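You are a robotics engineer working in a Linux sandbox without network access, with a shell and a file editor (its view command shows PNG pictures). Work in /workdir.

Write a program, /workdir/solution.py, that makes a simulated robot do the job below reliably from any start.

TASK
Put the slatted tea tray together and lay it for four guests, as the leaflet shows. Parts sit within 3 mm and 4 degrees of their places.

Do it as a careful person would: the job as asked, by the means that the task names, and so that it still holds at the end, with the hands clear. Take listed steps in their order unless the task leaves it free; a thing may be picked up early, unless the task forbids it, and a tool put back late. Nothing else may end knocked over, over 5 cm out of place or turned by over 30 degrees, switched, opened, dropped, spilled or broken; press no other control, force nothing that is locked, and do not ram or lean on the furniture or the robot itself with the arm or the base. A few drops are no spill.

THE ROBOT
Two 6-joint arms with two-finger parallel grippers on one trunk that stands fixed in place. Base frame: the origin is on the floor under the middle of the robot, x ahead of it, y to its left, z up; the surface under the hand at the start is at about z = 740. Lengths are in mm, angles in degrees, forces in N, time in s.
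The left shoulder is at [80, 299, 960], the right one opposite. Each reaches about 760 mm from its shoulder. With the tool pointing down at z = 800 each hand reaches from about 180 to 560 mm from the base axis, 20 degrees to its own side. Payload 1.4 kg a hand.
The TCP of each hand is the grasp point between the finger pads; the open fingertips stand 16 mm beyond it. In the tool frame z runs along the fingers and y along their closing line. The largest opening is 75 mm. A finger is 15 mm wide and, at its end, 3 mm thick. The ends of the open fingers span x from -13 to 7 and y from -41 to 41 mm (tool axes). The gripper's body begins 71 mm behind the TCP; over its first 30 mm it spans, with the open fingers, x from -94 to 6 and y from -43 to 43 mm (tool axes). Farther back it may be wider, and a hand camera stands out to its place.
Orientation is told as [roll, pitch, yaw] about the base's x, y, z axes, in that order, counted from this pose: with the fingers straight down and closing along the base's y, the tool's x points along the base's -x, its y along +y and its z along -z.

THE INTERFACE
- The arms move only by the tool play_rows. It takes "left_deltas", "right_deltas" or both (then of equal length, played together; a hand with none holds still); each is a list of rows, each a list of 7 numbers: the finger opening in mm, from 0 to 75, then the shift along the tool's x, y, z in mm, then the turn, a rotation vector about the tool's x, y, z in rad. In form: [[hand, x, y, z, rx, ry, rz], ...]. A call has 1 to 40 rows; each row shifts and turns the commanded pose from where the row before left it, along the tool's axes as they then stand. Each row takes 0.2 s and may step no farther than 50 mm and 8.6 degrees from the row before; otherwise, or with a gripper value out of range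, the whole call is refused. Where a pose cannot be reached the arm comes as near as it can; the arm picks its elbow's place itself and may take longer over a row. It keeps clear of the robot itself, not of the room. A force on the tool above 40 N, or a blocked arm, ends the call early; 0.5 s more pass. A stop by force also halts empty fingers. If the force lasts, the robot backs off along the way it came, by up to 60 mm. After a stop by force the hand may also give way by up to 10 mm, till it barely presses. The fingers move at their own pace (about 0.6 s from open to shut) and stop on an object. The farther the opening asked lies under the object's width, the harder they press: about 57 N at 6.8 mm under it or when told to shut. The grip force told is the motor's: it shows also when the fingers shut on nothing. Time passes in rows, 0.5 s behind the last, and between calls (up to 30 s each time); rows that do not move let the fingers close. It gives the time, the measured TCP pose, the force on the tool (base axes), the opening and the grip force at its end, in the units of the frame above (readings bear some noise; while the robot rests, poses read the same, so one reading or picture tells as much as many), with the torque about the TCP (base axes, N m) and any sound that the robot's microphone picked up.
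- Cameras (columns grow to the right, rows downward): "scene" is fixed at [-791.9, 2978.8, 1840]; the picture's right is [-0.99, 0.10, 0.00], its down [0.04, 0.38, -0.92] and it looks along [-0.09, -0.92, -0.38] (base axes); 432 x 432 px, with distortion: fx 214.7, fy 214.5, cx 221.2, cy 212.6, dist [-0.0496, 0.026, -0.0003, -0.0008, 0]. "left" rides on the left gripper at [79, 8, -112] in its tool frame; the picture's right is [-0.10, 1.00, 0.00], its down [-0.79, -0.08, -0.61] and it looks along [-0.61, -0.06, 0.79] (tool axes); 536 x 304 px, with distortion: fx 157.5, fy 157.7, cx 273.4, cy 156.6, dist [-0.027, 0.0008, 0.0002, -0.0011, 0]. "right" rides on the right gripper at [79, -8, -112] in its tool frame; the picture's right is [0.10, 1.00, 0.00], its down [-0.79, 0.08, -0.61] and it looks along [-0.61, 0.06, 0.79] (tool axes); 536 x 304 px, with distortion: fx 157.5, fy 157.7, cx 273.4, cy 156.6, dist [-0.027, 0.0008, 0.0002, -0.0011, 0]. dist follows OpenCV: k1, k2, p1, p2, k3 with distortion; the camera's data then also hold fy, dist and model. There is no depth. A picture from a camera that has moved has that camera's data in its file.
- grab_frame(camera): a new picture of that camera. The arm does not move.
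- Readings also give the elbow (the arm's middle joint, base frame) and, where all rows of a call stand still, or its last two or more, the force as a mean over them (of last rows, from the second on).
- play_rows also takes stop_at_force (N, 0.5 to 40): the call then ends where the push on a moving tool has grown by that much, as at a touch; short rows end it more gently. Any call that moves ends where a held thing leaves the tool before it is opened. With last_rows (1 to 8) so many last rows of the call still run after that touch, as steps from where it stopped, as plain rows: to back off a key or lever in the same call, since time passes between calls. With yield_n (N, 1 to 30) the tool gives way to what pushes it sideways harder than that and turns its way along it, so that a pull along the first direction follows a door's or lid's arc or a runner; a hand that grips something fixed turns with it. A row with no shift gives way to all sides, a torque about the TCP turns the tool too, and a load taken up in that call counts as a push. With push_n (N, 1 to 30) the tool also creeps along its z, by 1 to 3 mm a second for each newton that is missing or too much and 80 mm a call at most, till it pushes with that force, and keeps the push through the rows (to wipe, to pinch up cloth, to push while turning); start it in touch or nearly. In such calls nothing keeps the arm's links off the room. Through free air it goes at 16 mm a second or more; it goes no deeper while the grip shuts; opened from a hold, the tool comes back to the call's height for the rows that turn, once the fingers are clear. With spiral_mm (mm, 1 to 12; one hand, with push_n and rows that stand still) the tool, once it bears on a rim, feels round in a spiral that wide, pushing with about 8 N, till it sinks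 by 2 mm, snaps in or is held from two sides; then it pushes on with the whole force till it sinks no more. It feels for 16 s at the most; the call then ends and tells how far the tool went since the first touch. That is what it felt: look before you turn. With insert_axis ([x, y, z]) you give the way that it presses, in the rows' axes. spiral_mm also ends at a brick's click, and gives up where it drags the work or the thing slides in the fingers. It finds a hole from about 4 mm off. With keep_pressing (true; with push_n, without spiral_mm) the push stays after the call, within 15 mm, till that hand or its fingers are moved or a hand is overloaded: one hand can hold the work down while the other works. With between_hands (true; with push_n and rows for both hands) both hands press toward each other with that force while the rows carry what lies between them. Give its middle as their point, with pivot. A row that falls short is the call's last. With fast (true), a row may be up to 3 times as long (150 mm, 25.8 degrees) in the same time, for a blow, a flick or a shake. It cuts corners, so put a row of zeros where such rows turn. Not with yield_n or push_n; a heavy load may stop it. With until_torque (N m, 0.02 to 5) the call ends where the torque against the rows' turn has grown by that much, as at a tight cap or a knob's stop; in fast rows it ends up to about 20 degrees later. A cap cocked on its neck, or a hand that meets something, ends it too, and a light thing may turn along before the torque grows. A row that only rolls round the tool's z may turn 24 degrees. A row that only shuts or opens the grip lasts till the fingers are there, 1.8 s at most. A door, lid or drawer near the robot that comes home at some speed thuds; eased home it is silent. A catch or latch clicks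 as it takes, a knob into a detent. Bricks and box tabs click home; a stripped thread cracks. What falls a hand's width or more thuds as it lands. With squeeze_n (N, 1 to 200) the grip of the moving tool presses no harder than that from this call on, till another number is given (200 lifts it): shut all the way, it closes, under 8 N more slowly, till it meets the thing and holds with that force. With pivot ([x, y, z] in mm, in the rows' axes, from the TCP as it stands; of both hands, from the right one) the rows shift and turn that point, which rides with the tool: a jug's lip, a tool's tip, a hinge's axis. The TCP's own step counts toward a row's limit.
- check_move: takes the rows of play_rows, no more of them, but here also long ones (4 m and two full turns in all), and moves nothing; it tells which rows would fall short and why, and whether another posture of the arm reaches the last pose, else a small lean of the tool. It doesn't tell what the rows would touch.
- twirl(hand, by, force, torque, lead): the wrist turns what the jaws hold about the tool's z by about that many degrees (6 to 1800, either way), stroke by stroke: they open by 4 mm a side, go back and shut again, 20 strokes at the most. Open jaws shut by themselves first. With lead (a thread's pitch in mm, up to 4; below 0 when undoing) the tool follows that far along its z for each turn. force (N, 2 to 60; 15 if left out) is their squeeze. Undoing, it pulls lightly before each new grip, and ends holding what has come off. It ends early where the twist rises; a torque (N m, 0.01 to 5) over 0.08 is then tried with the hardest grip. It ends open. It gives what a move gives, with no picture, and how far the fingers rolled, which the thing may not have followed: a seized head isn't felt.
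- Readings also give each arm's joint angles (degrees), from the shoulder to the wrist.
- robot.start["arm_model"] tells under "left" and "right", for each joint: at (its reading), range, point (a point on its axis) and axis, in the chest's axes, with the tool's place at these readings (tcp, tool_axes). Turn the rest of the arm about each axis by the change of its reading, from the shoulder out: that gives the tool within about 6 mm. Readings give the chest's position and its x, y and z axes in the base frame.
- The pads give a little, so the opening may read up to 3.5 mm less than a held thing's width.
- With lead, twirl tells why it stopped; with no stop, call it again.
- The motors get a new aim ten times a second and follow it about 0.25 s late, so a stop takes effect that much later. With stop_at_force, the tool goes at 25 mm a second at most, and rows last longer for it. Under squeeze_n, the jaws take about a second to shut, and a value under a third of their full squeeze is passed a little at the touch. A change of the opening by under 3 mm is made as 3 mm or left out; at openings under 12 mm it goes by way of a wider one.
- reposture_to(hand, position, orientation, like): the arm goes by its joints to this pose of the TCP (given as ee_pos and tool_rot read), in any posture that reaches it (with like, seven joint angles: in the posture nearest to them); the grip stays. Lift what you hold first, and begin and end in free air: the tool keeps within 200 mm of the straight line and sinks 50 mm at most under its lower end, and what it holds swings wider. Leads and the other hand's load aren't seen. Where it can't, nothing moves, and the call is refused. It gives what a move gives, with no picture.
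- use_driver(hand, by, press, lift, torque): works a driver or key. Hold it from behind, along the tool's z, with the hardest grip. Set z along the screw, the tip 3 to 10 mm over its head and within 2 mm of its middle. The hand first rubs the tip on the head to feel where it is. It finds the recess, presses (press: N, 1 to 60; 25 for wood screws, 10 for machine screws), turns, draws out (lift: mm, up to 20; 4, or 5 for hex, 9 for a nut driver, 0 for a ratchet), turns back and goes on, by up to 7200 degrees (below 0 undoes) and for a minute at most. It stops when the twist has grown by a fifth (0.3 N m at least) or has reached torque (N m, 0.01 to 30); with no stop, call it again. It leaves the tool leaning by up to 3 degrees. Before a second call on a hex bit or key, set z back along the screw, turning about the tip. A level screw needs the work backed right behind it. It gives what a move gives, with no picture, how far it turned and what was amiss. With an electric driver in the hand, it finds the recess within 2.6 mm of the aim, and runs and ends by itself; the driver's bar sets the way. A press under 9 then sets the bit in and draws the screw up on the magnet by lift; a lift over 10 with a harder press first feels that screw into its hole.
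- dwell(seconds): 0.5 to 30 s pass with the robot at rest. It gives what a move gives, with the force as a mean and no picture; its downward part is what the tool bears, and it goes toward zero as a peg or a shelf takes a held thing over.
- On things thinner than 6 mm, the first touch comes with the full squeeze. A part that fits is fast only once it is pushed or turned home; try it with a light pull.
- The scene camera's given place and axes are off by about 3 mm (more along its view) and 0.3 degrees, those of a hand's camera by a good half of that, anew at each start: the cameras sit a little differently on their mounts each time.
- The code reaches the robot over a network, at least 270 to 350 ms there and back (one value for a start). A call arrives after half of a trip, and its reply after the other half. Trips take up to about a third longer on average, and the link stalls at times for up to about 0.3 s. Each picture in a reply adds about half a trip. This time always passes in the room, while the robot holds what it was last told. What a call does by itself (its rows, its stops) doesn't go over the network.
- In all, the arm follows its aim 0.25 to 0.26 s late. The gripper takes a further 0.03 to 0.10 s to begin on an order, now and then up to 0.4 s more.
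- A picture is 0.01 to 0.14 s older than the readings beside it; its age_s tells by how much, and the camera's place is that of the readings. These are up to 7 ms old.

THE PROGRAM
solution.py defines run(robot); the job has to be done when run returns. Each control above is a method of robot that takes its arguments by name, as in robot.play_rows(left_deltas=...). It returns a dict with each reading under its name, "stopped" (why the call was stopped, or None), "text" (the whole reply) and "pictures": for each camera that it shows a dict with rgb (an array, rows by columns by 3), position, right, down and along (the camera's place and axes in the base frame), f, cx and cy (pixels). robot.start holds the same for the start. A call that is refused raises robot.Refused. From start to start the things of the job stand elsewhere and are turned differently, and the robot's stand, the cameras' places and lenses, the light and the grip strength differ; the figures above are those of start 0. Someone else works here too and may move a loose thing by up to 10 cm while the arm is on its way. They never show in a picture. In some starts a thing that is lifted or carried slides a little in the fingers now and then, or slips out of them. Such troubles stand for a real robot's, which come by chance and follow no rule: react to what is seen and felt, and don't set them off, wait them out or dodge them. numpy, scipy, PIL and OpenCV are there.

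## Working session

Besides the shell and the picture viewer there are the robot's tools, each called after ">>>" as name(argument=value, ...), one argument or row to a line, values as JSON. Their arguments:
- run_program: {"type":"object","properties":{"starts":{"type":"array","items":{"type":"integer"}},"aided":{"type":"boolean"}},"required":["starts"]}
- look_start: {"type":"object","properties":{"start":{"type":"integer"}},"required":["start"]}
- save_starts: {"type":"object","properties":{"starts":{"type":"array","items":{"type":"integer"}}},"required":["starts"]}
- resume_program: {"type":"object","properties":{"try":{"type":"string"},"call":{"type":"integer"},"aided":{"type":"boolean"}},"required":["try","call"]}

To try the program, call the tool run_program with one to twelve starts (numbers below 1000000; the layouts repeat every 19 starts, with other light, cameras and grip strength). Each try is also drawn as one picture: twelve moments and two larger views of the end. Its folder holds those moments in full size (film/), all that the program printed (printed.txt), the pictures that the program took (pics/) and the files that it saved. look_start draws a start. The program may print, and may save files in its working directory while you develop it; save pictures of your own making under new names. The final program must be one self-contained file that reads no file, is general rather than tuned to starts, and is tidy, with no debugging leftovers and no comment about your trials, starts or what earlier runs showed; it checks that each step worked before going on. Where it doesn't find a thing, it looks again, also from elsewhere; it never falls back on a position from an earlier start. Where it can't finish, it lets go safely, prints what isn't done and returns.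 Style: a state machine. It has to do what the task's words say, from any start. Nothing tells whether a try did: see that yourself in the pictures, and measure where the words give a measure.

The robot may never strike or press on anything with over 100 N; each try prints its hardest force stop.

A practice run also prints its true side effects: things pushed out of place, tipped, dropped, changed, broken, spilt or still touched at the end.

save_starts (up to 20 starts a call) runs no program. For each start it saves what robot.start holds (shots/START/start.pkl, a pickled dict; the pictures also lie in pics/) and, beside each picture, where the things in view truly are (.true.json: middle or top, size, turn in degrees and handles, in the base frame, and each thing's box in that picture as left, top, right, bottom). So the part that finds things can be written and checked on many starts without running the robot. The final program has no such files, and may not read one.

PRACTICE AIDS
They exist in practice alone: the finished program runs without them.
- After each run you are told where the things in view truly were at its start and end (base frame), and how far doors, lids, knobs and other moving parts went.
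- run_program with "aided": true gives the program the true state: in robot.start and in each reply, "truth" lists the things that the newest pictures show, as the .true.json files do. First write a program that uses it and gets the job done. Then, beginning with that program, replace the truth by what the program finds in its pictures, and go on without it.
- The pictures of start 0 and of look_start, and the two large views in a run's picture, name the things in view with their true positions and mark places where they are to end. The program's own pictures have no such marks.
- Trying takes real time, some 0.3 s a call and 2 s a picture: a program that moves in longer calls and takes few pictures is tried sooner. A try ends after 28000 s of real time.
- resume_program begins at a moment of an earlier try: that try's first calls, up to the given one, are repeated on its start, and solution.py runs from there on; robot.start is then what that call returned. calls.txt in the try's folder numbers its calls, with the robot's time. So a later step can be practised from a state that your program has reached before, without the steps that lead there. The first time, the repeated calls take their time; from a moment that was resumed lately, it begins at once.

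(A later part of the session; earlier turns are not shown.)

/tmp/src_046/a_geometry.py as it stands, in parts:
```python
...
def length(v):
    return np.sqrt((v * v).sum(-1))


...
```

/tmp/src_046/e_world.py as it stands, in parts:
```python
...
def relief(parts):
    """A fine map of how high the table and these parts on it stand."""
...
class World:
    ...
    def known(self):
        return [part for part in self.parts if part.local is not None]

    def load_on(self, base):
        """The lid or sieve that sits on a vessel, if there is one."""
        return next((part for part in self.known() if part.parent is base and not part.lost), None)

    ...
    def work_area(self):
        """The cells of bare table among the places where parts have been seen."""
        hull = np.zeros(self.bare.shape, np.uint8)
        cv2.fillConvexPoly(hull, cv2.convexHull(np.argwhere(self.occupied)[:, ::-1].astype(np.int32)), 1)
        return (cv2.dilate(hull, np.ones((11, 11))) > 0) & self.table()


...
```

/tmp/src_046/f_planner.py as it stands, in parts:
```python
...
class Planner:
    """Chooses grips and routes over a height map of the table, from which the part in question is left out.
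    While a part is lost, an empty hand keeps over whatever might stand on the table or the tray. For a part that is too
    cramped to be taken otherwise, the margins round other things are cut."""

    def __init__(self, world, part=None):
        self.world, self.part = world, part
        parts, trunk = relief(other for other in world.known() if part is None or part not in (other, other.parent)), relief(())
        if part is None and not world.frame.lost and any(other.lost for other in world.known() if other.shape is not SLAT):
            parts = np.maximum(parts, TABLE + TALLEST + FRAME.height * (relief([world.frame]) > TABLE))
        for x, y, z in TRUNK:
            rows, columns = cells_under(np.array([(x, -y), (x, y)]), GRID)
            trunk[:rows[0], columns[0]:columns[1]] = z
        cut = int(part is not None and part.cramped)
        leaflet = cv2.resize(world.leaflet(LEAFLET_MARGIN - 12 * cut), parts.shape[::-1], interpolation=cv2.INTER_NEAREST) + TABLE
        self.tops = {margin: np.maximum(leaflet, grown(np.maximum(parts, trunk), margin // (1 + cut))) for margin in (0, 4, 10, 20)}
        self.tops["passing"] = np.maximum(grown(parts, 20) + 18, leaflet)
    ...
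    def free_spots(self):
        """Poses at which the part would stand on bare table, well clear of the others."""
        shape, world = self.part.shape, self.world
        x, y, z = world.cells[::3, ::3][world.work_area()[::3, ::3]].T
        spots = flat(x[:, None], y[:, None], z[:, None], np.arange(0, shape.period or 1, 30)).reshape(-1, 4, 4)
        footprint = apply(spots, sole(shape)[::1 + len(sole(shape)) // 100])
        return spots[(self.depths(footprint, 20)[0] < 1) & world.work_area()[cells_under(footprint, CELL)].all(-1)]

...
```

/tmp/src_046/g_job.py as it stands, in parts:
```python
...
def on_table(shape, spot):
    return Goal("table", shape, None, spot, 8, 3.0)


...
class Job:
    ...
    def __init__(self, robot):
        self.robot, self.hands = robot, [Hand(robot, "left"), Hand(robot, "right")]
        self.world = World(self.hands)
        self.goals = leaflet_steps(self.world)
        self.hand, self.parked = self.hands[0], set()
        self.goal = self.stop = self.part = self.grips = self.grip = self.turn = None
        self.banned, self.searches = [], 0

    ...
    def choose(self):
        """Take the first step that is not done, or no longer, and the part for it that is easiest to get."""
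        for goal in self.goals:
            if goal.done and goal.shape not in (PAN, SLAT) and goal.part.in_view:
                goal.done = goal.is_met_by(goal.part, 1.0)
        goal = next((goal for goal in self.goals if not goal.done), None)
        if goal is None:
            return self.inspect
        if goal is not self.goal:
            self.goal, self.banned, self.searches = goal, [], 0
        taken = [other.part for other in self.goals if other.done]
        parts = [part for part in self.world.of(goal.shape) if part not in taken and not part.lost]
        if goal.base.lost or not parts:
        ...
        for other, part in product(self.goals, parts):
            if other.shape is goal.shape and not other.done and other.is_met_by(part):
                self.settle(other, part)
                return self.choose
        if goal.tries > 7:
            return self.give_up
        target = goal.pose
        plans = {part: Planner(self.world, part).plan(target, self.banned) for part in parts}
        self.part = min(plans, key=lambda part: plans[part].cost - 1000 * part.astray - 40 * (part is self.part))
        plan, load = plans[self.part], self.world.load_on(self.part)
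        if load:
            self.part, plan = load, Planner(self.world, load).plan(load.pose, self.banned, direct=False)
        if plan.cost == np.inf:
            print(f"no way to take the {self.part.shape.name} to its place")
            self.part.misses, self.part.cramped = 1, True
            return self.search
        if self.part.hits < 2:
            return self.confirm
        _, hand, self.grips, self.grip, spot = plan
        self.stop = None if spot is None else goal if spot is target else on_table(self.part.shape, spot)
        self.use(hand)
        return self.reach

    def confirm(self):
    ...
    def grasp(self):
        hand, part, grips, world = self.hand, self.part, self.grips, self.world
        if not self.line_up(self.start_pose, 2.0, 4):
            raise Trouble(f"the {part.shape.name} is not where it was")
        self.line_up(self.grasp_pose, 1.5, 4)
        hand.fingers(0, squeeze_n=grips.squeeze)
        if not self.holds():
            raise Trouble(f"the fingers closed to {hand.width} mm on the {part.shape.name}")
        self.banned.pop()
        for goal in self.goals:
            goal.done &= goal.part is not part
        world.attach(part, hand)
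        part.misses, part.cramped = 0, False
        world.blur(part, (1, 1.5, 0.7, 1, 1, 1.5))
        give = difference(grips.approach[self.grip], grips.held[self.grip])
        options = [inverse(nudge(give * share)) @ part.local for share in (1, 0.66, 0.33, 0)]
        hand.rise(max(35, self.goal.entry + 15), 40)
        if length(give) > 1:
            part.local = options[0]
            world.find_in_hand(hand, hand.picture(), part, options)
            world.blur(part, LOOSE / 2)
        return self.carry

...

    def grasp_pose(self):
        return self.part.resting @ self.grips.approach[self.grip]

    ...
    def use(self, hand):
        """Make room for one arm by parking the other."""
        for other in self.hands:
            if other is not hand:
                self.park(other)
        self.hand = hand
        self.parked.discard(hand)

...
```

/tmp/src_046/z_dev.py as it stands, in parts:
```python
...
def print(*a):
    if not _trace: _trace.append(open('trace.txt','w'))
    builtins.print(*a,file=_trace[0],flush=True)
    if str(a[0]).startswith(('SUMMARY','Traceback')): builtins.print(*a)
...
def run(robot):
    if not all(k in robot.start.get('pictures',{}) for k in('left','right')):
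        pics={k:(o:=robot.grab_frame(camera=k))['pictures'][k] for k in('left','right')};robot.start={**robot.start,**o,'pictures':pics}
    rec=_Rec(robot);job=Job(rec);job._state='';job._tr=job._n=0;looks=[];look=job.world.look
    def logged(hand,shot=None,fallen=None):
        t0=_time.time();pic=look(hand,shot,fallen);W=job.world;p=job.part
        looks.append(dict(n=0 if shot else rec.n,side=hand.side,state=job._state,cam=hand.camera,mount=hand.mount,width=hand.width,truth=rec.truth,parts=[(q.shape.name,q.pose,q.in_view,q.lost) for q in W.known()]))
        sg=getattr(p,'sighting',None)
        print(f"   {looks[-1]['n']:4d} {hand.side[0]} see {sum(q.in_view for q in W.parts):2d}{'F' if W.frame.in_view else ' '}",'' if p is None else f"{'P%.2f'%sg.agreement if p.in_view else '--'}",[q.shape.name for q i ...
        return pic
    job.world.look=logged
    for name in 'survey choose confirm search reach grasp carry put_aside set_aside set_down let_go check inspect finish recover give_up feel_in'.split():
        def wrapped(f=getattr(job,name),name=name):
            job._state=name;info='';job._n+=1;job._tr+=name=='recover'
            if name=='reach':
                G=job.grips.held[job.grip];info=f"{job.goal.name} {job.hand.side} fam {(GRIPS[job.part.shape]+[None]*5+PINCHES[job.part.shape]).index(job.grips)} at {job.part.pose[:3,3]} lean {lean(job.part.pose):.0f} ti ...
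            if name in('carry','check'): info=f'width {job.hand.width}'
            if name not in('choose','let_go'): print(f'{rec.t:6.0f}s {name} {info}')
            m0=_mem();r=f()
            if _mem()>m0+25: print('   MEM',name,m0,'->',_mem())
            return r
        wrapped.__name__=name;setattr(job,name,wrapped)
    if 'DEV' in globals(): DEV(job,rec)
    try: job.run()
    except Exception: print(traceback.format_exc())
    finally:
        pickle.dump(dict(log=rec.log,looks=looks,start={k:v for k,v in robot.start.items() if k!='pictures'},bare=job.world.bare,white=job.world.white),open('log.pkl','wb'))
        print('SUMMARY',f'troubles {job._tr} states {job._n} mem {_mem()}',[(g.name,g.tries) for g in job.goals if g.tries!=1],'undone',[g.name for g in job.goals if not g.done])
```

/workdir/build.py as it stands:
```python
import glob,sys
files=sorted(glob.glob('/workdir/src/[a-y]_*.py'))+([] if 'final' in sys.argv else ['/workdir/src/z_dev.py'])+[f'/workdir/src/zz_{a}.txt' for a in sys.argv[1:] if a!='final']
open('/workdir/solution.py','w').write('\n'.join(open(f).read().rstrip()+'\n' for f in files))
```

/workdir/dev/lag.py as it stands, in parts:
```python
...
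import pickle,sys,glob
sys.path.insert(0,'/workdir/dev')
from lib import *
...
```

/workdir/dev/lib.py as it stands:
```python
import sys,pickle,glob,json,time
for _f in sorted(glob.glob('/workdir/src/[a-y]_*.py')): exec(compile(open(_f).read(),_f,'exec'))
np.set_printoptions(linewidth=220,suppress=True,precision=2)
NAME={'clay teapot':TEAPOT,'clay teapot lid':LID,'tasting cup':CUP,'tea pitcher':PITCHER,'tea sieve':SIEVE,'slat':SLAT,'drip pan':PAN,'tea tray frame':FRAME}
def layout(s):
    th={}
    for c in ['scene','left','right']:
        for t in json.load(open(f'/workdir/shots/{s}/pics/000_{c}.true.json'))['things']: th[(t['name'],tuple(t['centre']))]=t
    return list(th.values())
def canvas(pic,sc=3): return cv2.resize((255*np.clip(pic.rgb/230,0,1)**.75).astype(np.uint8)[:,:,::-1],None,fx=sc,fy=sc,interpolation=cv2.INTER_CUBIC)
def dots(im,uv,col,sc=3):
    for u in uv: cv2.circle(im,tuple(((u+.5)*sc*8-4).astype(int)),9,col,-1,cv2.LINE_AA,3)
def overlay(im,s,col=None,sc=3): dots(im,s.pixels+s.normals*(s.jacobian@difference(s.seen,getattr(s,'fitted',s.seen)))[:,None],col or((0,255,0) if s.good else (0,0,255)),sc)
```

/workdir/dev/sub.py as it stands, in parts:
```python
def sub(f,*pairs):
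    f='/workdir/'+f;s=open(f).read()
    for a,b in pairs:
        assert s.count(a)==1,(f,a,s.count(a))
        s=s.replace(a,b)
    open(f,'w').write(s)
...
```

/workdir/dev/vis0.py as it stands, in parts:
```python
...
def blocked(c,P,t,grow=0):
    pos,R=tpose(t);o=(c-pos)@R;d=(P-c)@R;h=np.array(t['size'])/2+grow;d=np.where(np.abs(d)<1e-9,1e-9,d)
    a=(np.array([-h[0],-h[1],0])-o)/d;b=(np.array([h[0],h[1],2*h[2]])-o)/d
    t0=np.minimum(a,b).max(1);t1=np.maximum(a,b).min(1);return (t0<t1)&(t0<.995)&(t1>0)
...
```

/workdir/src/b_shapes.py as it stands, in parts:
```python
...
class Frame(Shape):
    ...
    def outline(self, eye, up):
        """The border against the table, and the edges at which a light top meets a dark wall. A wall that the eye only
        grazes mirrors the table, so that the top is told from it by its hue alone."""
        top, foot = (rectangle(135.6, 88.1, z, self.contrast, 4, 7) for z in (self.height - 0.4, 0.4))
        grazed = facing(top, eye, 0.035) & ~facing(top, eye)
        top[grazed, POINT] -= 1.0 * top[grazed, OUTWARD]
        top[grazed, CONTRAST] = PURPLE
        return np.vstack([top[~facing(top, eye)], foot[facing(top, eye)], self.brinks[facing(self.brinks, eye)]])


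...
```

```bash
cd /workdir && sed -i 's/top\[grazed, POINT\] -= 1.0 \*/top[grazed, POINT] -= 1.15 */' src/b_shapes.py && cat dev/feas2.py dev/plan.py dev/moved.py; dev/tr.sh 046_start364; ls runs/046_start364
```

```text
# share of random shoves (<=105 mm) after which no plan exists, per layout and shape
from plan import *
import re
def full(s):
    W=setup(s)
    # parts not in the start pictures: from an old run's true list
    return W
r=lambda c:min(length(np.array(c[:2])-(80,y)) for y in(299,-299))
BAD=[];names=sys.argv[1].split(',');tot={}
for s in [int(a) for a in sys.argv[2:]] or range(19):
    W=setup(s);goals=leaflet_steps(W);out=[];rng=np.random.default_rng(s);done=set()
    for sh in (PAN,SLAT,PITCHER,TEAPOT,SIEVE,LID,CUP):
        g=[g for g in goals if g.shape is sh][-1]
        for p in W.of(sh) if sh.name.split()[-1] in names or names==['all'] else ():
            if p.local is None or r(p.pose[:3,3])<470: continue
            T0=p.local;bad=[];n=0;P=Planner(W,p)
            for i in range(150):
                d,a,t=rng.uniform(25,105),rng.uniform(0,360),rng.normal(0,9)
                p.local=pose(d*turn(2,a)[:,0])@T0@flat(0,0,0,t)
                if r(p.pose[:3,3])>max(690,r(T0[:3,3])) or P.depths(apply(p.pose,sole(sh)),4)[0]>1: continue
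                n+=1;p.cramped=False
                ok=any(c.min()<np.inf for gr in GRIPS[sh] for c in P.picks(gr,()).values())
                if not ok:
                    p.cramped=True;P2=Planner(W,p);ok=any(c.min()<np.inf for gr in GRIPS[sh] for c in P2.picks(gr,()).values());p.cramped=False
                if not ok: bad.append(int(r(p.pose[:3,3])));BAD.append((s,sh.name,W.parts.index(p),p.local))
            p.local=T0;T=tot.setdefault(sh.name,[0,0]);T[0]+=len(bad)/max(n,1)/sh.count/19;T[1]+=n
            if bad: out.append(f'{sh.name}@{r(T0[:3,3]):.0f}: {len(bad)}/{n} {min(bad)}-{max(bad)};')
        for p in W.of(sh): p.local=None
    print(s,*out,flush=True)
print({k:f'{100*v[0]:.1f}%' for k,v in tot.items()})
pickle.dump(BAD,open('/tmp/bad.pkl','wb'))
# plan all layouts offline from the truth
from lib import *
class Fake:
    def __init__(s,st): s.start=st
def setup(s):
    st=pickle.load(open(f'shots/{s}/start.pkl','rb'));H=[Hand(Fake(st),k) for k in('left','right')];W=World(H)
    for t in layout(s):
        if t['name'] in NAME:
            p=[p for p in W.of(NAME[t['name']]) if p.local is None]
            if p: p[0].local=flat(*t['centre'][:2],740,t['yaw']);W.occupied[cells_under(apply(p[0].pose,p[0].shape.skin),CELL)]=True
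    F=apply(inverse(W.frame.pose),W.cells);W.bare[18:]=1;S=np.vstack([apply(inverse(W.frame.pose)@p.pose,p.shape.skin) for p in W.known()]);y0=max(275,S[np.abs(S[:,0])<230][:,1].max()+20);m=(F[...,1]>y0)&(np.abs(F[...,0])<210);W.bare[m]=0;W.white[m]=1
    return W
if __name__=='__main__':
  for s in [int(a) for a in sys.argv[1:]] or range(19):
    W=setup(s);goals=leaflet_steps(W);taken=[];out=[];t0=time.time()
    for g in goals:
        parts=[p for p in W.of(g.shape) if p not in taken and not p.lost]
        if not parts or g.base.lost: out.append(g.name+':?');continue
        txt=g.name.replace(' ','')[:6]+':'
        for hop in range(3):
            tg=g.pose;plans={p:Planner(W,p).plan(tg) for p in parts};p=min(plans,key=lambda p:plans[p][0]);c,h,gr,k,spot=plans[p];spot=None if spot is tg else spot
            if c==np.inf: txt+=f'NONE{p.pose[:2,3]}';break
            G=gr.held[k];A=gr.approach[k];f=GRIPS[g.shape].index(gr);txt+=f"{h.side[0]}{'/abc'[f] if f else ''}{np.sign(-G[:3,0][2])*(180-lean(G)):.0f}"+(f"({c:.0f})" if c>15 else '')
            try:
                h.follow=None;h.opening=gr.opening;h.q=Planner(W).route(h,raised(p.pose@A,gr.entry+40))[-1];h.q=h.joints_for(raised(p.pose@A,35))[0];h.opening=gr.width
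                p.parent,p.local=h,inverse(G);P=Planner(W,p);T=g.pose if spot is None else spot;S=P.turn_for(h,T,gr.release);way=P.route(h,raised(T@S@G,g.entry+18));h.q=way[-1];top=h.pose_at(way)[:,2,3].max()-740
                if top>200: txt+=f'^{top:.0f}'
            except Trouble as e: txt+='ROUTE'+('c' if p.parent else 'r');T=g.pose if spot is None else spot;S=np.eye(4)
            p.parent,p.local=None,T@S
            if spot is None: break
            txt+='>';parts=[p]
        p.parent,p.local=g.base,g.place;taken.append(p);out.extend([txt] if '(' in txt or 'N' in txt or 'R' in txt else [])
    print(s,f'{time.time()-t0:.0f}s',*out)
from lib import *
import sys
for d in sorted(sum((glob.glob(f'/workdir/runs/{p}*') for p in sys.argv[1:]),[])):
    try: L=pickle.load(open(d+'/log.pkl','rb'))
    except Exception: continue
    s=int(d.split('start')[-1])%19;S=[t for t in layout(s) if t['name'] in NAME];seen=set();last={}
    for l in L['looks']:
        if not l['truth']: continue
        for t in l['truth']:
            if t['name'] not in NAME or t['tilt']>1 or abs(t['centre'][2]-740-NAME[t['name']].height/2)>1.5: continue
            c=np.array(t['centre'][:2]);same=[u for u in S if u['name']==t['name']]
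            if not same: continue
            u=min(same,key=lambda u:length(np.array(u['centre'][:2])-c)+2*abs(wrap(u['yaw']-t['yaw'])));g=length(np.array(u['centre'][:2])-c)
            key=(t['name'],tuple(u['centre']))
            if 15<g<115 and abs(wrap(u['yaw']-t['yaw']))<25 and key not in seen and l['state'] in('reach','grasp','confirm'):
                seen.add(key);r=lambda c:min(length(np.array(c[:2])-(80,y)) for y in(299,-299))
                print(d[-12:],t['name'][-6:],'by %d turn %d r %d->%d'%(g,wrap(t['yaw']-u['yaw']),r(u['centre']),r(c)),l['state'],end=' | ' if len(seen)%2==0 else '\n')
== 046_start364
47s #25 drip pan left fam 0 at [636 182. 740. ] lean 0 tilt 30 to 'drip pan'|. grasp........ carry.. set_down.... put_aside carry.. set_aside. recover carry.. set_aside... check..
1430s #939 cup 3 right fam 0 at [ 517 -162 739] lean 0 tilt 10 to 'cup 3'|. grasp...... carry.. set_down............ check.. !no way to take the cup to its place! search----- !MEM search 161 -> 237! !no way to take the cup to its place! search----- !no way to take the cup to its place! search----- !no way to take the cup to its 
1735s #1080 cup 4 right fam 1 at [603 -28 740. ] lean 0 tilt 58 to 'table'|. !no way to take the cup to its place! search----- !no way to take the cup to its place! search give_up finish !Not done: cup 4! 
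calls.txt
film
film.png
log.pkl
pics
printed.txt
solution.py
trace.txt
```

```bash
cd /workdir && python3 dev/moved.py 045 046 043 2>/dev/null | cut -c1-150; sed -n '/reach cup 4/,+8p' runs/046_start364/trace.txt | cut -c1-180; sed -n '/reach drip pan/,/reach slat 1/p' runs/046_start364/trace.txt | sed -E 's/ +/ /g; s/ inhand.*//; s/ grasp \[[^]]*\]//' | cut -c1-170 | head -60
```

```text
043_start234 slat by 77 turn -1 r 319->368 reach
043_start235 ng cup by 87 turn -7 r 488->486 reach
043_start236 teapot by 95 turn 0 r 530->440 reach
043_start237 slat by 36 turn -21 r 622->655 reach
043_start241 slat by 54 turn 1 r 459->409 grasp
043_start242 teapot by 103 turn -8 r 556->465 reach
043_start244 slat by 29 turn 4 r 238->257 reach
045_start246 slat by 52 turn -9 r 437->413 reach
045_start247 itcher by 105 turn 19 r 432->433 reach
045_start249 ip pan by 53 turn 2 r 402->455 reach
045_start250 ip pan by 87 turn 0 r 573->661 grasp
045_start251 teapot by 20 turn 1 r 677->669 reach
045_start254 ng cup by 87 turn -7 r 488->486 reach
045_start254 itcher by 69 turn 0 r 428->405 grasp | 045_start256 teapot by 88 turn 0 r 661->578 reach
046_start250 slat by 30 turn 18 r 289->275 reach
046_start250 slat by 62 turn 16 r 185->248 reach | 046_start250 ot lid by 58 turn 14 r 617->558 reach
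046_start250 ng cup by 47 turn -1 r 533->494 reach | 046_start269 slat by 29 turn 18 r 289->276 reach
046_start269 ot lid by 55 turn 0 r 617->562 reach | 046_start288 slat by 30 turn 18 r 289->275 reach
046_start288 ot lid by 67 turn 1 r 617->557 reach | 046_start326 slat by 30 turn 18 r 289->275 reach
046_start326 slat by 54 turn 0 r 343->303 grasp | 046_start326 slat by 49 turn -1 r 400->402 reach
046_start326 ot lid by 64 turn -1 r 617->560 reach | 046_start326 ng cup by 48 turn -3 r 533->492 reach
046_start345 slat by 28 turn 18 r 289->275 reach
046_start345 ot lid by 63 turn 7 r 617->561 reach | 046_start345 ng cup by 69 turn 20 r 533->465 reach
046_start364 slat by 30 turn 18 r 289->275 reach
046_start364 slat by 62 turn 16 r 185->248 reach | 046_start364 ot lid by 57 turn 5 r 617->560 reach
046_start364 ng cup by 60 turn -2 r 599->602 grasp | 
  1735s reach cup 4 right fam 1 at [603.8 -28.5 740. ] lean 0 tilt 58 to ('table', array([ 515., -165.]))
   1082 r see 12F P0.93   grasp [41.9  0.4 35.  -0.5 -0.5 -0.1] M[602.9 -27.2 756. ] L0 T[612.0, -17.0, 756.0] -39.0 0
no way to take the cup to its place
  1742s search 
   1085 l see 14F -- ['cup']  M[602.9 -27.2 756. ] L0 T[612.0, -17.0, 756.0] -39.0 0
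   1088 r see 14F -- ['cup']  M[602.9 -27.2 756. ] L0 T[612.0, -17.0, 756.0] -39.0 0
   1090 r see 14F -- ['cup']  M[602.9 -27.1 756. ] L0 T[612.0, -17.0, 756.0] -39.0 0
   1092 r see 14F -- ['cup']  M[602.9 -27.1 756. ] L0 T[612.0, -17.0, 756.0] -39.0 0
   1095 l see 11F -- ['cup']  M[602.9 -27.1 756. ] L0 T[612.0, -17.0, 756.0] -39.0 0
 47s reach drip pan left fam 0 at [636.1 182. 740. ] lean 0 tilt 30 to ('drip pan', array([463.1, 11.9]))
 27 l see 7F P1.00 M[637.4 181.2 752.5] L0 T[644.0, 195.0, 752.0] -52.0 0
 51s grasp 
 29 l see 4F P1.00 M[637.6 181. 752.6] L0 T[644.0, 195.0, 752.0] -52.0 0
 32 l see 4F P1.00 M[637.9 181. 752.6] L0 T[644.0, 195.0, 752.0] -52.0 0
 35 l see 4F P1.00 M[638.2 180.8 752.6] L0 T[644.0, 195.0, 752.0] -52.0 0
 38 l see 4F P1.00 M[638.5 180.6 752.6] L0 T[644.0, 195.0, 752.0] -52.0 0
 40 l see 4F P1.00 M[638.6 180.6 752.6] L0 T[644.0, 195.0, 752.0] -52.0 0
 43 l see 4F P0.97 M[638.7 180.6 752.6] L0 T[645.0, 195.0, 752.0] -52.0 0
 46 l see 4F P1.00 M[638.8 180.5 752.6] L0 T[645.0, 195.0, 752.0] -52.0 0
 49 l see 4F P0.99 M[638.8 180.5 752.7] L0 T[645.0, 195.0, 752.0] -52.0 0
 80s carry width 5.6
 52 l see 4F P1.00
 54 l see 5 P0.89 est [ 1.8 0.3 47.5] yaw -0.6 lean 1.3 TRUE [ 2.1 2.1 45.7] yaw 0.0 tilt 1
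 88s set_down 
 56 l see 5F P0.83 est [ 0.9 -5.7 35.9] yaw -0.1 lean 1.2 TRUE [ 0. -2.8 33.7] yaw 1.0 tilt 1
 59 l see 4 P0.81 est [ 0.9 0.9 45. ] yaw 0.2 lean 0.2 TRUE [ 0.7 3.5 42.7] yaw 1.0 tilt 0
 61 l see 5F P0.98 est [ 1.6 6.6 34.7] yaw 0.5 lean 1.8 TRUE [ 0. 8.5 31.7] yaw 1.0 tilt 2
 64 l see 5F P0.99 est [ 1. 9.9 33. ] yaw 0.5 lean 2.4 TRUE [ 0. 8.5 31.7] yaw 0.0 tilt 2
 103s put_aside 
 103s carry width 5.6
 66 l see 5 P0.68
 68 l see 7F P0.99 est [-3.5 -0.7 36.6] yaw 0.3 lean 1.3
 108s set_aside 
 70 l see 5F P1.00 est [-3.2 0.8 5.5] yaw -0.0 lean 0.8
set_aside: the left arm was stopped: it rests far from its aim
 114s recover 
 116s carry width 5.6
 75 l see 7F P1.00 est [-8.2 -1.3 23.6] yaw 0.1 lean 2.1
 77 l see 7F P0.94 est [ 3.2 2.3 48. ] yaw 0.1 lean 1.3
 119s set_aside 
 79 l see 5F P1.00 est [-2.8 -0.5 4.5] yaw 0.1 lean 0.4
 82 l see 6F P1.00 est [1.3 0.7 8.7] yaw -0.1 lean 0.4
 84 l see 4F P1.00 est [ 1.2 -0.5 0.5] yaw -0.1 lean 0.4
 132s check width 15.5
 88 l see 6F P1.00 est [ 1.3 -1. 0. ] yaw -0.2 lean 0.1 M[635.6 193.5 752.5] L0 T[639.0, 207.0, 752.0] -29.0 0
 90 l see 8F P1.00 est [ 1.5 -1.2 0.1] yaw -0.1 lean 0.1 M[635.7 193.3 752.5] L0 T[639.0, 207.0, 752.0] -29.0 0
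 136s reach drip pan left fam 0 at [635.7 193.2 740. ] lean 0 tilt 30 to ('drip pan', array([465. , 11.4]))
 92 l see 8F P1.00 M[635.4 193.2 752.6] L0 T[639.0, 207.0, 752.0] -29.0 0
 138s grasp 
 94 l see 8F P1.00 M[635.4 193.3 752.6] L0 T[639.0, 207.0, 752.0] -29.0 0
 97 l see 8F P1.00 M[635.5 193.3 752.6] L0 T[639.0, 207.0, 752.0] -29.0 0
 99 l see 6F P1.00 M[635.4 193.4 752.6] L0 T[639.0, 207.0, 752.0] -29.0 0
 151s carry width 5.6
 102 l see 8F P1.00
 104 l see 4 P0.80 est [ 1.7 1.1 47.8] yaw -0.1 lean 0.5 TRUE [ 0. 1.4 45.7] yaw 0.0 tilt 1
 158s set_down 
 106 l see 4 P0.98 est [ 2. -2. 40.] yaw -0.2 lean 0.7 TRUE [ 0.7 -0.7 37.7] yaw 0.0 tilt 0
 109 l see 4 P0.97 est [ 0.3 2.3 43.8] yaw 0.0 lean 0.3 TRUE [-1.4 2.8 41.7] yaw 0.0 tilt 0
 111 l see 5F P1.00 est [ 0.8 0.4 15.2] yaw 0.1 lean 0.8 TRUE [-0.7 -0.7 14.7] yaw 0.0 tilt 0
 114 l see 5F P1.00 est [ 0.7 1.3 22.3] yaw 0.1 lean 0.5 TRUE [-1.4 0. 21.7] yaw 0.0 tilt 1
 117 l see 5F P1.00 est [ 0.2 0.5 19.5] yaw 0.1 lean 0.3 TRUE [-2.1 -0.7 18.7] yaw 0.0 tilt 1
 119 l see 5F P1.00 est [-0.5 -2.5 0.5] yaw 0.1 lean 0.3 TRUE [-2.8 -2.8 -0.3] yaw 0.0 tilt 0
 121 l see 5F P0.99 est [-0.3 -3.6 21.7] yaw 0.1 lean 0.8 TRUE [-2.8 -4.2 20.7] yaw 0.0 tilt 0
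 123 l see 5F P1.00 est [ 1. 0.5 20.9] yaw 0.1 lean 0.4 TRUE [-2.1 -0.7 19.7] yaw 0.0 tilt 1
 126 l see 5F P1.00 est [-0.1 -1.3 18.8] yaw -0.0 lean 0.6 TRUE [-2.8 -2.8 17.7] yaw 0.0 tilt 0
 129 l see 5F P1.00 est [-0.1 3.5 25.1] yaw 0.1 lean 1.1 TRUE [-3.5 2.1 23.7] yaw 0.0 tilt 2
 132 l see 4F P1.00 est [ 0.7 -1.3 16.5] yaw -0.1 lean 0.5 TRUE [-2.8 -2.8 15.7] yaw 0.0 tilt 0
 135 l see 5F P1.00 est [ 0.3 3.1 22.8] yaw 0.1 lean 0.9 TRUE [-2.8 1.4 21.7] yaw 0.0 tilt 1
 138 l see 4F P1.00 est [ 0.5 -1.5 14.4] yaw 0.1 lean 0.5 TRUE [-2.8 -2.8 13.7] yaw 0.0 tilt 0
```

View /workdir/runs/046_start364/film.png

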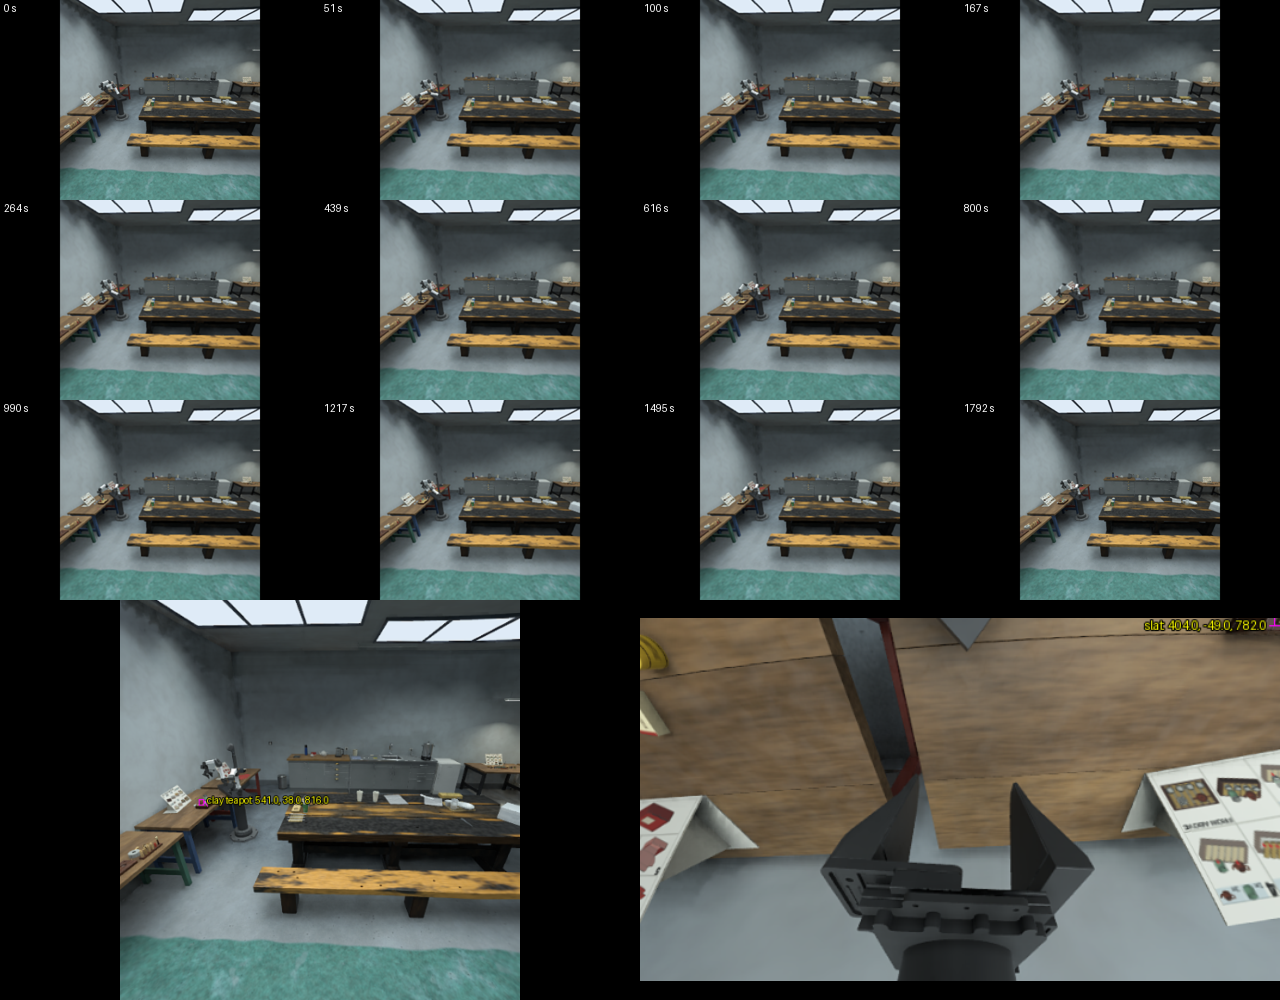

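```bash
cd /workdir && cat > /tmp/e.py <<'E'
import sys;sys.path.insert(0,'/workdir/dev')
from sub import sub
sub('src/f_planner.py',
('''    """Chooses grips and routes over a height map of the table, from which the part in question is left out.
    While a part is lost, an empty hand keeps over whatever might stand on the table or the tray. For a part that is too
    cramped to be taken otherwise, the margins round other things are cut."""

    def __init__(self, world, part=None):
        self.world, self.part = world, part
        parts, trunk = relief(other for other in world.known() if part is None or part not in (other, other.parent)), relief(())
''','''    """Chooses grips and routes over a height map of the table, from which the part in question and any `without` are left
    out. While a part is lost, an empty hand keeps over whatever might stand on the table or the tray. For a part that is
    too cramped to be taken otherwise, the margins round other things are cut."""

    def __init__(self, world, part=None, without=()):
        self.world, self.part, absent = world, part, {part, *without} - {None}
        parts, trunk = relief(other for other in world.known() if not absent & {other, other.parent}), relief(())
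'''),
('''        """Poses at which the part would stand on bare table, well clear of the others."""
        shape, world = self.part.shape, self.world
        x, y, z = world.cells[::3, ::3][world.work_area()[::3, ::3]].T
''','''        """Poses at which the part would stand on bare table, well clear of the others and far from any that is cramped."""
        shape, world = self.part.shape, self.world
        places = world.cells[::3, ::3][world.work_area()[::3, ::3]]
        for other in world.known():
            if other.cramped and other is not self.part:
                places = places[length(places - other.middle) > 220]
        x, y, z = places.T
'''))
sub('src/g_job.py',
('''        self.goal = self.stop = self.part = self.grips = self.grip = self.turn = None
''','''        self.goal = self.stop = self.part = self.blocked = self.grips = self.grip = self.turn = None
'''),
('''        for goal in self.goals:
            if goal.done and goal.shape not in (PAN, SLAT) and goal.part.in_view:
''','''        if self.blocked and not self.blocked.lost:
            return self.make_way
        for goal in self.goals:
            if goal.done and goal.shape not in (PAN, SLAT) and goal.part.in_view:
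'''),
('''        self.part = min(plans, key=lambda part: plans[part].cost - 1000 * part.astray - 40 * (part is self.part))
        plan, load = plans[self.part], self.world.load_on(self.part)
        if load:
            self.part, plan = load, Planner(self.world, load).plan(load.pose, self.banned, direct=False)
        if plan.cost == np.inf:
            print(f"no way to take the {self.part.shape.name} to its place")
            self.part.misses, self.part.cramped = 1, True
            return self.search
        if self.part.hits < 2:
            return self.confirm
        _, hand, self.grips, self.grip, spot = plan
        self.stop = None if spot is None else goal if spot is target else on_table(self.part.shape, spot)
        self.use(hand)
        return self.reach
''','''        part = min(plans, key=lambda part: plans[part].cost - 1000 * part.astray - 40 * (part is self.part))
        load = self.world.load_on(part)
        return self.begin(load, self.plan_aside(load)) if load else self.begin(part, plans[part], target)

    def make_way(self):
        """Move onto the table, one by one, what keeps the hands from a part, and then the part itself."""
        world, part = self.world, self.blocked
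        others = [other for other in world.known() if other not in (part, world.frame) and not other.lost
                  and (other.parent is None or other.parent is world.frame and other.shape not in (PAN, SLAT))]
        others.sort(key=lambda other: length(other.middle - part.middle))
        count = next((n for n in range(len(others) + 1) if self.plan_aside(part, others[:n]).cost < np.inf), 0)
        part = [part, *others][count]
        part = world.load_on(part) or part
        return self.begin(part, self.plan_aside(part))
'''),
('''        part.misses, part.cramped = 0, False
''','''        part.misses, part.cramped = 0, False
        self.blocked = None if part is self.blocked else self.blocked
'''),
('''    def grasp_pose(self):
''','''    def plan_aside(self, part, without=()):
        goal = next(goal for goal in self.goals if goal.shape is part.shape and (goal.part is part or not goal.done))
        return Planner(self.world, part, without).plan(goal.pose, self.banned, direct=False)

    def begin(self, part, plan, target=None):
        """The state that a plan starts with. Where there is no plan, look again, cut the margins, and then make way."""
        self.part = part
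        if plan.cost == np.inf:
            print(f"no way to take the {part.shape.name} to its place")
            self.blocked = part if part.cramped else self.blocked
            part.misses, part.cramped = 1, True
            return self.search
        if part.hits < 2:
            return self.confirm
        _, hand, self.grips, self.grip, spot = plan
        self.stop = None if spot is None else self.goal if spot is target else on_table(part.shape, spot)
        self.use(hand)
        return self.reach

    def grasp_pose(self):
'''))
sub('src/z_dev.py',("'survey choose confirm","'survey choose make_way confirm"))
E
python3 /tmp/e.py && python3 build.py && sed -n 330,545p src/e_world.py
```

```text
        for level in self.levels(shape, camera[:3, 3], rays.mean(0)) if rays[:, 2].max() < -0.2 else ():
            ground = camera[:3, 3] + rays * (level + shape.waist - camera[2, 3]) / rays[:, 2:]
            (x, y), sides, angle = cv2.minAreaRect(ground[:, :2].astype(np.float32))
            short, long = np.array(sorted(sides)) / 2 / sorted(shape.half)
            if not (0.45 < long < 2.6 and 0.5 < short < 2.0) or length(np.array([x, y]) - camera[:2, 3]) > 620:
                continue
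            if shape.period == 180:
                yaws = [(angle + 90 * ((sides[0] > sides[1]) != (shape.half[0] > shape.half[1]))) % 180 - 180]
            else:
                yaws = np.arange(0, 360, 30) if shape.period else [0.0]
                depth = cv2.distanceTransform(np.pad(patch, 1), cv2.DIST_L2, 5)[1:-1, 1:-1]
                ray = camera[:3, :3] @ picture.rays(np.argwhere(depth > 0.8 * depth.max()).mean(0)[None, ::-1])[0]
                x, y, _ = camera[:3, 3] + ray * (level + shape.waist - camera[2, 3]) / ray[2]
            yield from (flat(x, y, level, yaw) for yaw in yaws)

    def levels(self, shape, eye, ray):
        """The heights at which a part seen along this ray may stand."""
        if shape is not FRAME and self.frame.local is not None:
            spot = apply(inverse(self.frame.pose), (eye + ray * (TABLE + FRAME.height + shape.waist - eye[2]) / ray[2])[None])[0]
            if (np.abs(spot[:2]) < np.array(FRAME.half) + 10).all():
                return TABLE, TABLE + FRAME.floor + 1, TABLE + FRAME.ledge_top, TABLE + FRAME.height
        return TABLE,

    def candidates(self, hand, picture, shape, expected):
        """Sightings of an upright shape in the patches of its colour that no known part accounts for, with score and level."""
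        colour = COLOUR[shape.contrast]
        mask = (picture.colours[colour] & ~expected[colour] & (picture.blind == 0)).astype(np.uint8)
        mask = cv2.morphologyEx(cv2.morphologyEx(mask, cv2.MORPH_CLOSE, np.ones((2, 2))), cv2.MORPH_OPEN, np.ones((3, 3)))
        guesses = [guess for patch in pieces(mask) for guess in self.guesses(hand, picture, shape, patch)]
        guesses += [raised(base.pose, base.shape.height - shape.plug) for base in self.known()
                    if shape in (SIEVE, LID) and base.in_view and isinstance(base.shape, shape.covers)]
        back, others, own = inverse(hand.camera), self.scene(hand), self.motion(hand)
        for guess in guesses:
            A = carry_over(inverse(hand.pose) @ guess) @ own
            doubt = np.sqrt(np.diag(A @ self.covariance @ A.T)).clip(0, 15)
            spread = np.r_[9, 9, doubt[2] + 0.5, doubt[3:5] + 0.3, 4 if shape.period == 180 else 12]
            s, = align(picture, [(shape, back @ guess)], np.diag(spread) ** 2, others)
            if s.good and s.share > 0.55 and s.agreement > 0.72 and s.inside > 0.55 and s.outside < 0.35:
                yield s.agreement + 0.1 * s.share, s, guess[2, 3]

    def search(self, hand, picture, shapes):
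        shapes = [shape for shape in shapes if any(part.lost and part.parent is not hand for part in self.of(shape))]
        if not shapes:
            return
        expected, pairs = self.expected(hand, picture), []
        found = [candidate for shape in shapes for candidate in self.candidates(hand, picture, shape, expected)]
        for _, s, level in sorted(found, key=lambda candidate: -candidate[0]):
            at = hand.camera @ s.fitted
            gaps = {part: length(part.middle - apply(at, s.shape.middle[None])[0]) for part in self.known()}
            free = [part for part in self.of(s.shape) if part.lost and part.parent is not hand
                    and (part.parent is None or gaps.get(part, 0) < 100)]
            rivals = [part for part, gap in gaps.items() if gap < (12 if s.shape is SLAT else 27) and not part.lost
                      and (part.shape is s.shape or part.shape.period != 180)]
            if not free or rivals or not self.among_kit(at[:3, 3]) or any(s.overlaps(other) for _, other in pairs):
                continue
            part = min(free, key=lambda p: gaps.get(p, 150))
            part.parent, part.local = None, flat(*at[:2, 3], level, heading(at))
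            self.forget(part, np.arange(6), SEATED + (60, 60, 0, 0, 0, 15) if level == TABLE else LOOSE * (10, 10, 2, 1, 1, 2))
            part.hits, part.misses, part.in_view, part.sighting = 1, 0, True, s
            pairs.append((part, s))
        if pairs:
            self.absorb(hand, pairs)

    def locate(self, part, hand, pictures):
        """Find a lost part, however it lies, in some pictures; failing that, keep the best clue to where it is."""
        if not part.lost or part is self.frame:
            return
        evidence = Evidence(self, part.shape, pictures)
        clues = evidence.clues()
        if not len(clues):
            return
        merit, T = evidence.best_pose(clues)
        if merit < 0.8:
            part.parent, part.local = None, flat(*clues[0, :2], TABLE)
            return
        if part.shape is not SLAT and abs(T[2, 2]) > 0.95:
            T = T @ pose(part.shape.middle) @ nudge(np.r_[0, 0, 0, np.degrees(np.cross(UP, T[2, :3]) * T[2, 2])]) @ pose(-part.shape.middle)
        part.parent, part.local, part.hits, part.misses = hand, inverse(hand.pose) @ T, len(pictures), 0
        self.forget(part, np.arange(6), 2.5 * np.r_[1, 1, 1, part.shape.wobble])
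        self.attach(part, None)
        if not part.astray:
            self.seat(part, TABLE)

    def map_table(self, hand, picture):
        """Count, for each cell of the table, how often it showed bare wood or something white and unknown."""
        for part in self.known():
            if part.in_view and part.hits > 1 and part.parent is None:
                self.occupied[cells_under(apply(part.pose, part.shape.skin[::9]), CELL)] = True
        if sum(part.in_view for part in self.known()) < 3:
            return
        Q = apply(inverse(hand.camera), self.cells.reshape(-1, 3))
        pixels = picture.project(Q)
        clear = picture.shows(Q) & (length(Q) < min(800, 3.3 * (hand.camera[2, 3] - TABLE)))
        clear &= ~picture.lookup(self.expected(hand, picture)["wood"], pixels)
        wood = cv2.erode(cv2.medianBlur(picture.colours["wood"].astype(np.uint8), 5), np.ones((3, 3))) > 0
        self.bare += (clear & picture.lookup(wood, pixels)).reshape(self.bare.shape)
        self.white += (clear & picture.lookup(picture.pale, pixels)).reshape(self.bare.shape)

    def leaflet(self, margin):
        """How high the leaflet may stand over each cell: it is white, stands behind the frame and leans back."""
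        spots = apply(inverse(self.frame.pose), self.cells) if self.frame.local is not None else 0 * self.cells
        white = (spots[..., 1] > 200) & (self.white > self.bare) & (cv2.dilate(self.occupied.astype(np.uint8), np.ones((3, 3))) == 0)
        for operation, size in ((cv2.MORPH_OPEN, 3), (cv2.MORPH_CLOSE, 7), (cv2.MORPH_OPEN, 9)):
            white = cv2.morphologyEx(white.astype(np.uint8), operation, np.ones((size, size)))
        near = (white > 0) & (np.abs(spots[..., 0]) < 350)
        if not near.any():
            return white * np.float32(LEAFLET_HEIGHT)
        depths = [spots @ turn(2, angle)[:, 1] for angle in range(-30, 31, 2)]
        depth = max((depth - depth[near].min() for depth in depths), key=lambda depth: np.exp(-depth[near] / 20).sum())
        rise = np.where(depth > -15, LEAFLET_SLOPE * np.maximum(depth + margin, 0), np.inf)
        return (cv2.dilate(white, np.ones((3, 3))) * np.minimum(rise, LEAFLET_HEIGHT)).astype(np.float32)

    def table(self):
        return cv2.morphologyEx(((self.bare > self.white) | self.occupied).astype(np.uint8), cv2.MORPH_CLOSE, np.ones((3, 3))) > 0

    def work_area(self):
        """The cells of bare table among the places where parts have been seen."""
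        hull = np.zeros(self.bare.shape, np.uint8)
        cv2.fillConvexPoly(hull, cv2.convexHull(np.argwhere(self.occupied)[:, ::-1].astype(np.int32)), 1)
        return (cv2.dilate(hull, np.ones((11, 11))) > 0) & self.table()


class Evidence:
    """What some pictures of the table say together about where a missing part lies, at whatever lean."""

    def __init__(self, world, shape, pictures):
        self.shape, self.parts = shape, [part for part in world.known() if not part.lost]
        self.heights, self.table, self.rng = relief(self.parts), world.table() & world.among_kit(world.cells), np.random.default_rng(0)
        self.views = [(picture, *self.votes(picture)) for picture in pictures]
        self.body = shape.surface[:100]

    def votes(self, picture):
        """For each pixel: whether it speaks for the part or against it, and how far off the known things are."""
        colour = COLOUR[self.shape.contrast]
        depths = np.full((2, *picture.blind.shape), 9999, np.float32)
        for part in self.parts:
            Q = apply(inverse(picture.camera) @ part.pose, np.vstack([part.shape.skin, part.shape.surface]))
            Q = Q[Q[:, 2] > 20]
            column, row = np.clip(picture.project(Q).round(), 0, picture.size - 1).astype(int).T
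            np.minimum.at(depths[int(COLOUR[part.shape.contrast] == colour)], (row, column), length(Q))
        unlike, alike = cv2.erode(depths[0], np.ones((3, 3))), cv2.erode(depths[1], np.ones((5, 5)))
        votes = np.where(picture.colours[colour], alike >= unlike, -1) * (picture.blind == 0)
        return np.pad(cv2.blur(votes.astype(np.float32), (3, 3))[1:-1, 1:-1], 1), np.minimum(unlike, alike)

    def at(self, points):
        """The votes for some points; the background beyond the table has none to give."""
        total = -2.0 * len(self.views) * (points[..., 2] < self.heights[cells_under(points, GRID)] - 2)
        for picture, votes, depths in self.views:
            eye, Q = picture.camera[:3, 3], apply(inverse(picture.camera), points)
            pixels = picture.project(Q)
            ground = eye + (points - eye) * (eye[2] - TABLE) / np.maximum(eye[2] - points[..., 2:], 1)
            seen = (Q[..., 2] > 20) & (length(Q) < picture.lookup(depths, pixels) + 5)
            total += seen * np.minimum(picture.lookup(votes, pixels), self.table[cells_under(ground, CELL)])
        return total

    def clues(self):
        """The points in space that most pictures speak for, the best one first."""
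        points = [np.zeros((1, 3))]
        for picture, votes, _ in self.views:
            rays = picture.rays(self.rng.permutation(np.argwhere(votes > 0.6))[:3000, ::-1]) @ picture.camera[:3, :3].T
            rays = rays[rays[:, 2] < -0.4]
            drops = TABLE + self.rng.uniform(0, 120, (12, len(rays), 1)) - picture.camera[2, 3]
            points.append((picture.camera[:3, 3] + rays * drops / rays[:, 2:]).reshape(-1, 3))
        points = np.vstack(points)
        votes = self.at(points)
        return points[np.argsort(-votes)[:min(300, (votes > max(0.7, 0.6 * votes.max())).sum())]]

    def scores(self, T):
        points = apply(T, self.shape.extremes), apply(T, self.body)
        gap = np.minimum(*((p[..., 2] - self.heights[cells_under(p, GRID)]).min(-1) for p in points))
        return self.at(points[1]).mean(-1) - 0.04 * np.abs(gap) - 9 * (lean(T) > self.shape.most_lean)

    def rough_poses(self, clues, at_rest):
        """Unlike poses in which the part takes in the clues, lies on something and keeps out of what is seen to be empty:
        either as it would rest on a level top, or at any lean."""
        yaw, roll = self.rng.uniform(0, 360, (2, 4000))
        leans = self.rng.choice(self.shape.rests, 4000) if at_rest else self.rng.uniform(0, self.shape.most_lean, 4000)
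        R, middle = turn(2, yaw) @ turn(0, leans) @ turn(2, roll), pose(self.shape.middle)
        T = pose(self.rng.choice(clues, len(R)) - (R @ self.rng.choice(self.body, len(R))[..., None])[..., 0], R)
        order = np.argsort(-self.scores(T))
        T = T[np.concatenate([order[leans[order] // 45 == band][:12] for band in range(5)])]
        for spread in np.geomspace(6, 1, 16):
            steps = self.rng.normal(0, spread, (len(T), 16, 6)) * (self.rng.random((len(T), 16, 6)) < 0.5)
            steps[:, 0] = 0
            steps[..., 3:] = steps[..., 5:] * T[:, None, 2, :3] * self.shape.wobble[2] if at_rest else steps[..., 3:] * self.shape.wobble
            tries = T[:, None] @ middle @ nudge(steps.reshape(-1, 6)).reshape(-1, 16, 4, 4) @ inverse(middle)
            scores = self.scores(tries)
            T, scores = tries[np.arange(len(T)), scores.argmax(1)], scores.max(1)
        chosen = []
        for i in np.argsort(-scores):
            if scores[i] > max(0.4 * scores.max(), 0) and all(differ(self.shape, T[i], other, 10, 18) for other in chosen):
                chosen.append(T[i])
        return chosen[:9]

    def best_pose(self, clues):
        """The pose of most merit; a lip or a spout hardly shows in the rough poses, so it is tried all round."""
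        def best(poses):
            return max(map(self.refined, poses), key=lambda fit: fit[0], default=(0, None))

        merit, T = best(self.rough_poses(clues, True) + self.rough_poses(clues, False))
        return best(T @ flat(0, 0, 0, np.arange(0, 360, 20))) if merit and self.shape.period == 360 else (merit, T)

    def refined(self, T):
        """The pose near by whose outline best fits all pictures, and its merit, which is less where it looks unsteady."""
        for spread in (3.0, 1.5, 0.7):
            doubt = np.diag(spread * np.r_[1, 1, 1, self.shape.wobble]) ** 2
            information, pull, found, amount = np.linalg.inv(doubt), np.zeros(6), 0.0, 15.0
            for picture, _, _ in self.views:
                back = inverse(picture.camera)
                s, = align(picture, [(self.shape, back @ T)], doubt, [(part.shape, back @ part.pose) for part in self.parts])
                information += s.information
                pull += s.pull + s.information @ difference(back @ T, s.seen)
                found, amount = found + s.agreement * s.amount, amount + s.amount
            T = T @ nudge(np.linalg.solve(information, pull))
        unsteady = min(18, *np.abs(lean(T) - self.shape.rests))
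        return found / amount + 0.4 * self.scores(T) / len(self.views) - 0.006 * unsteady, T
```

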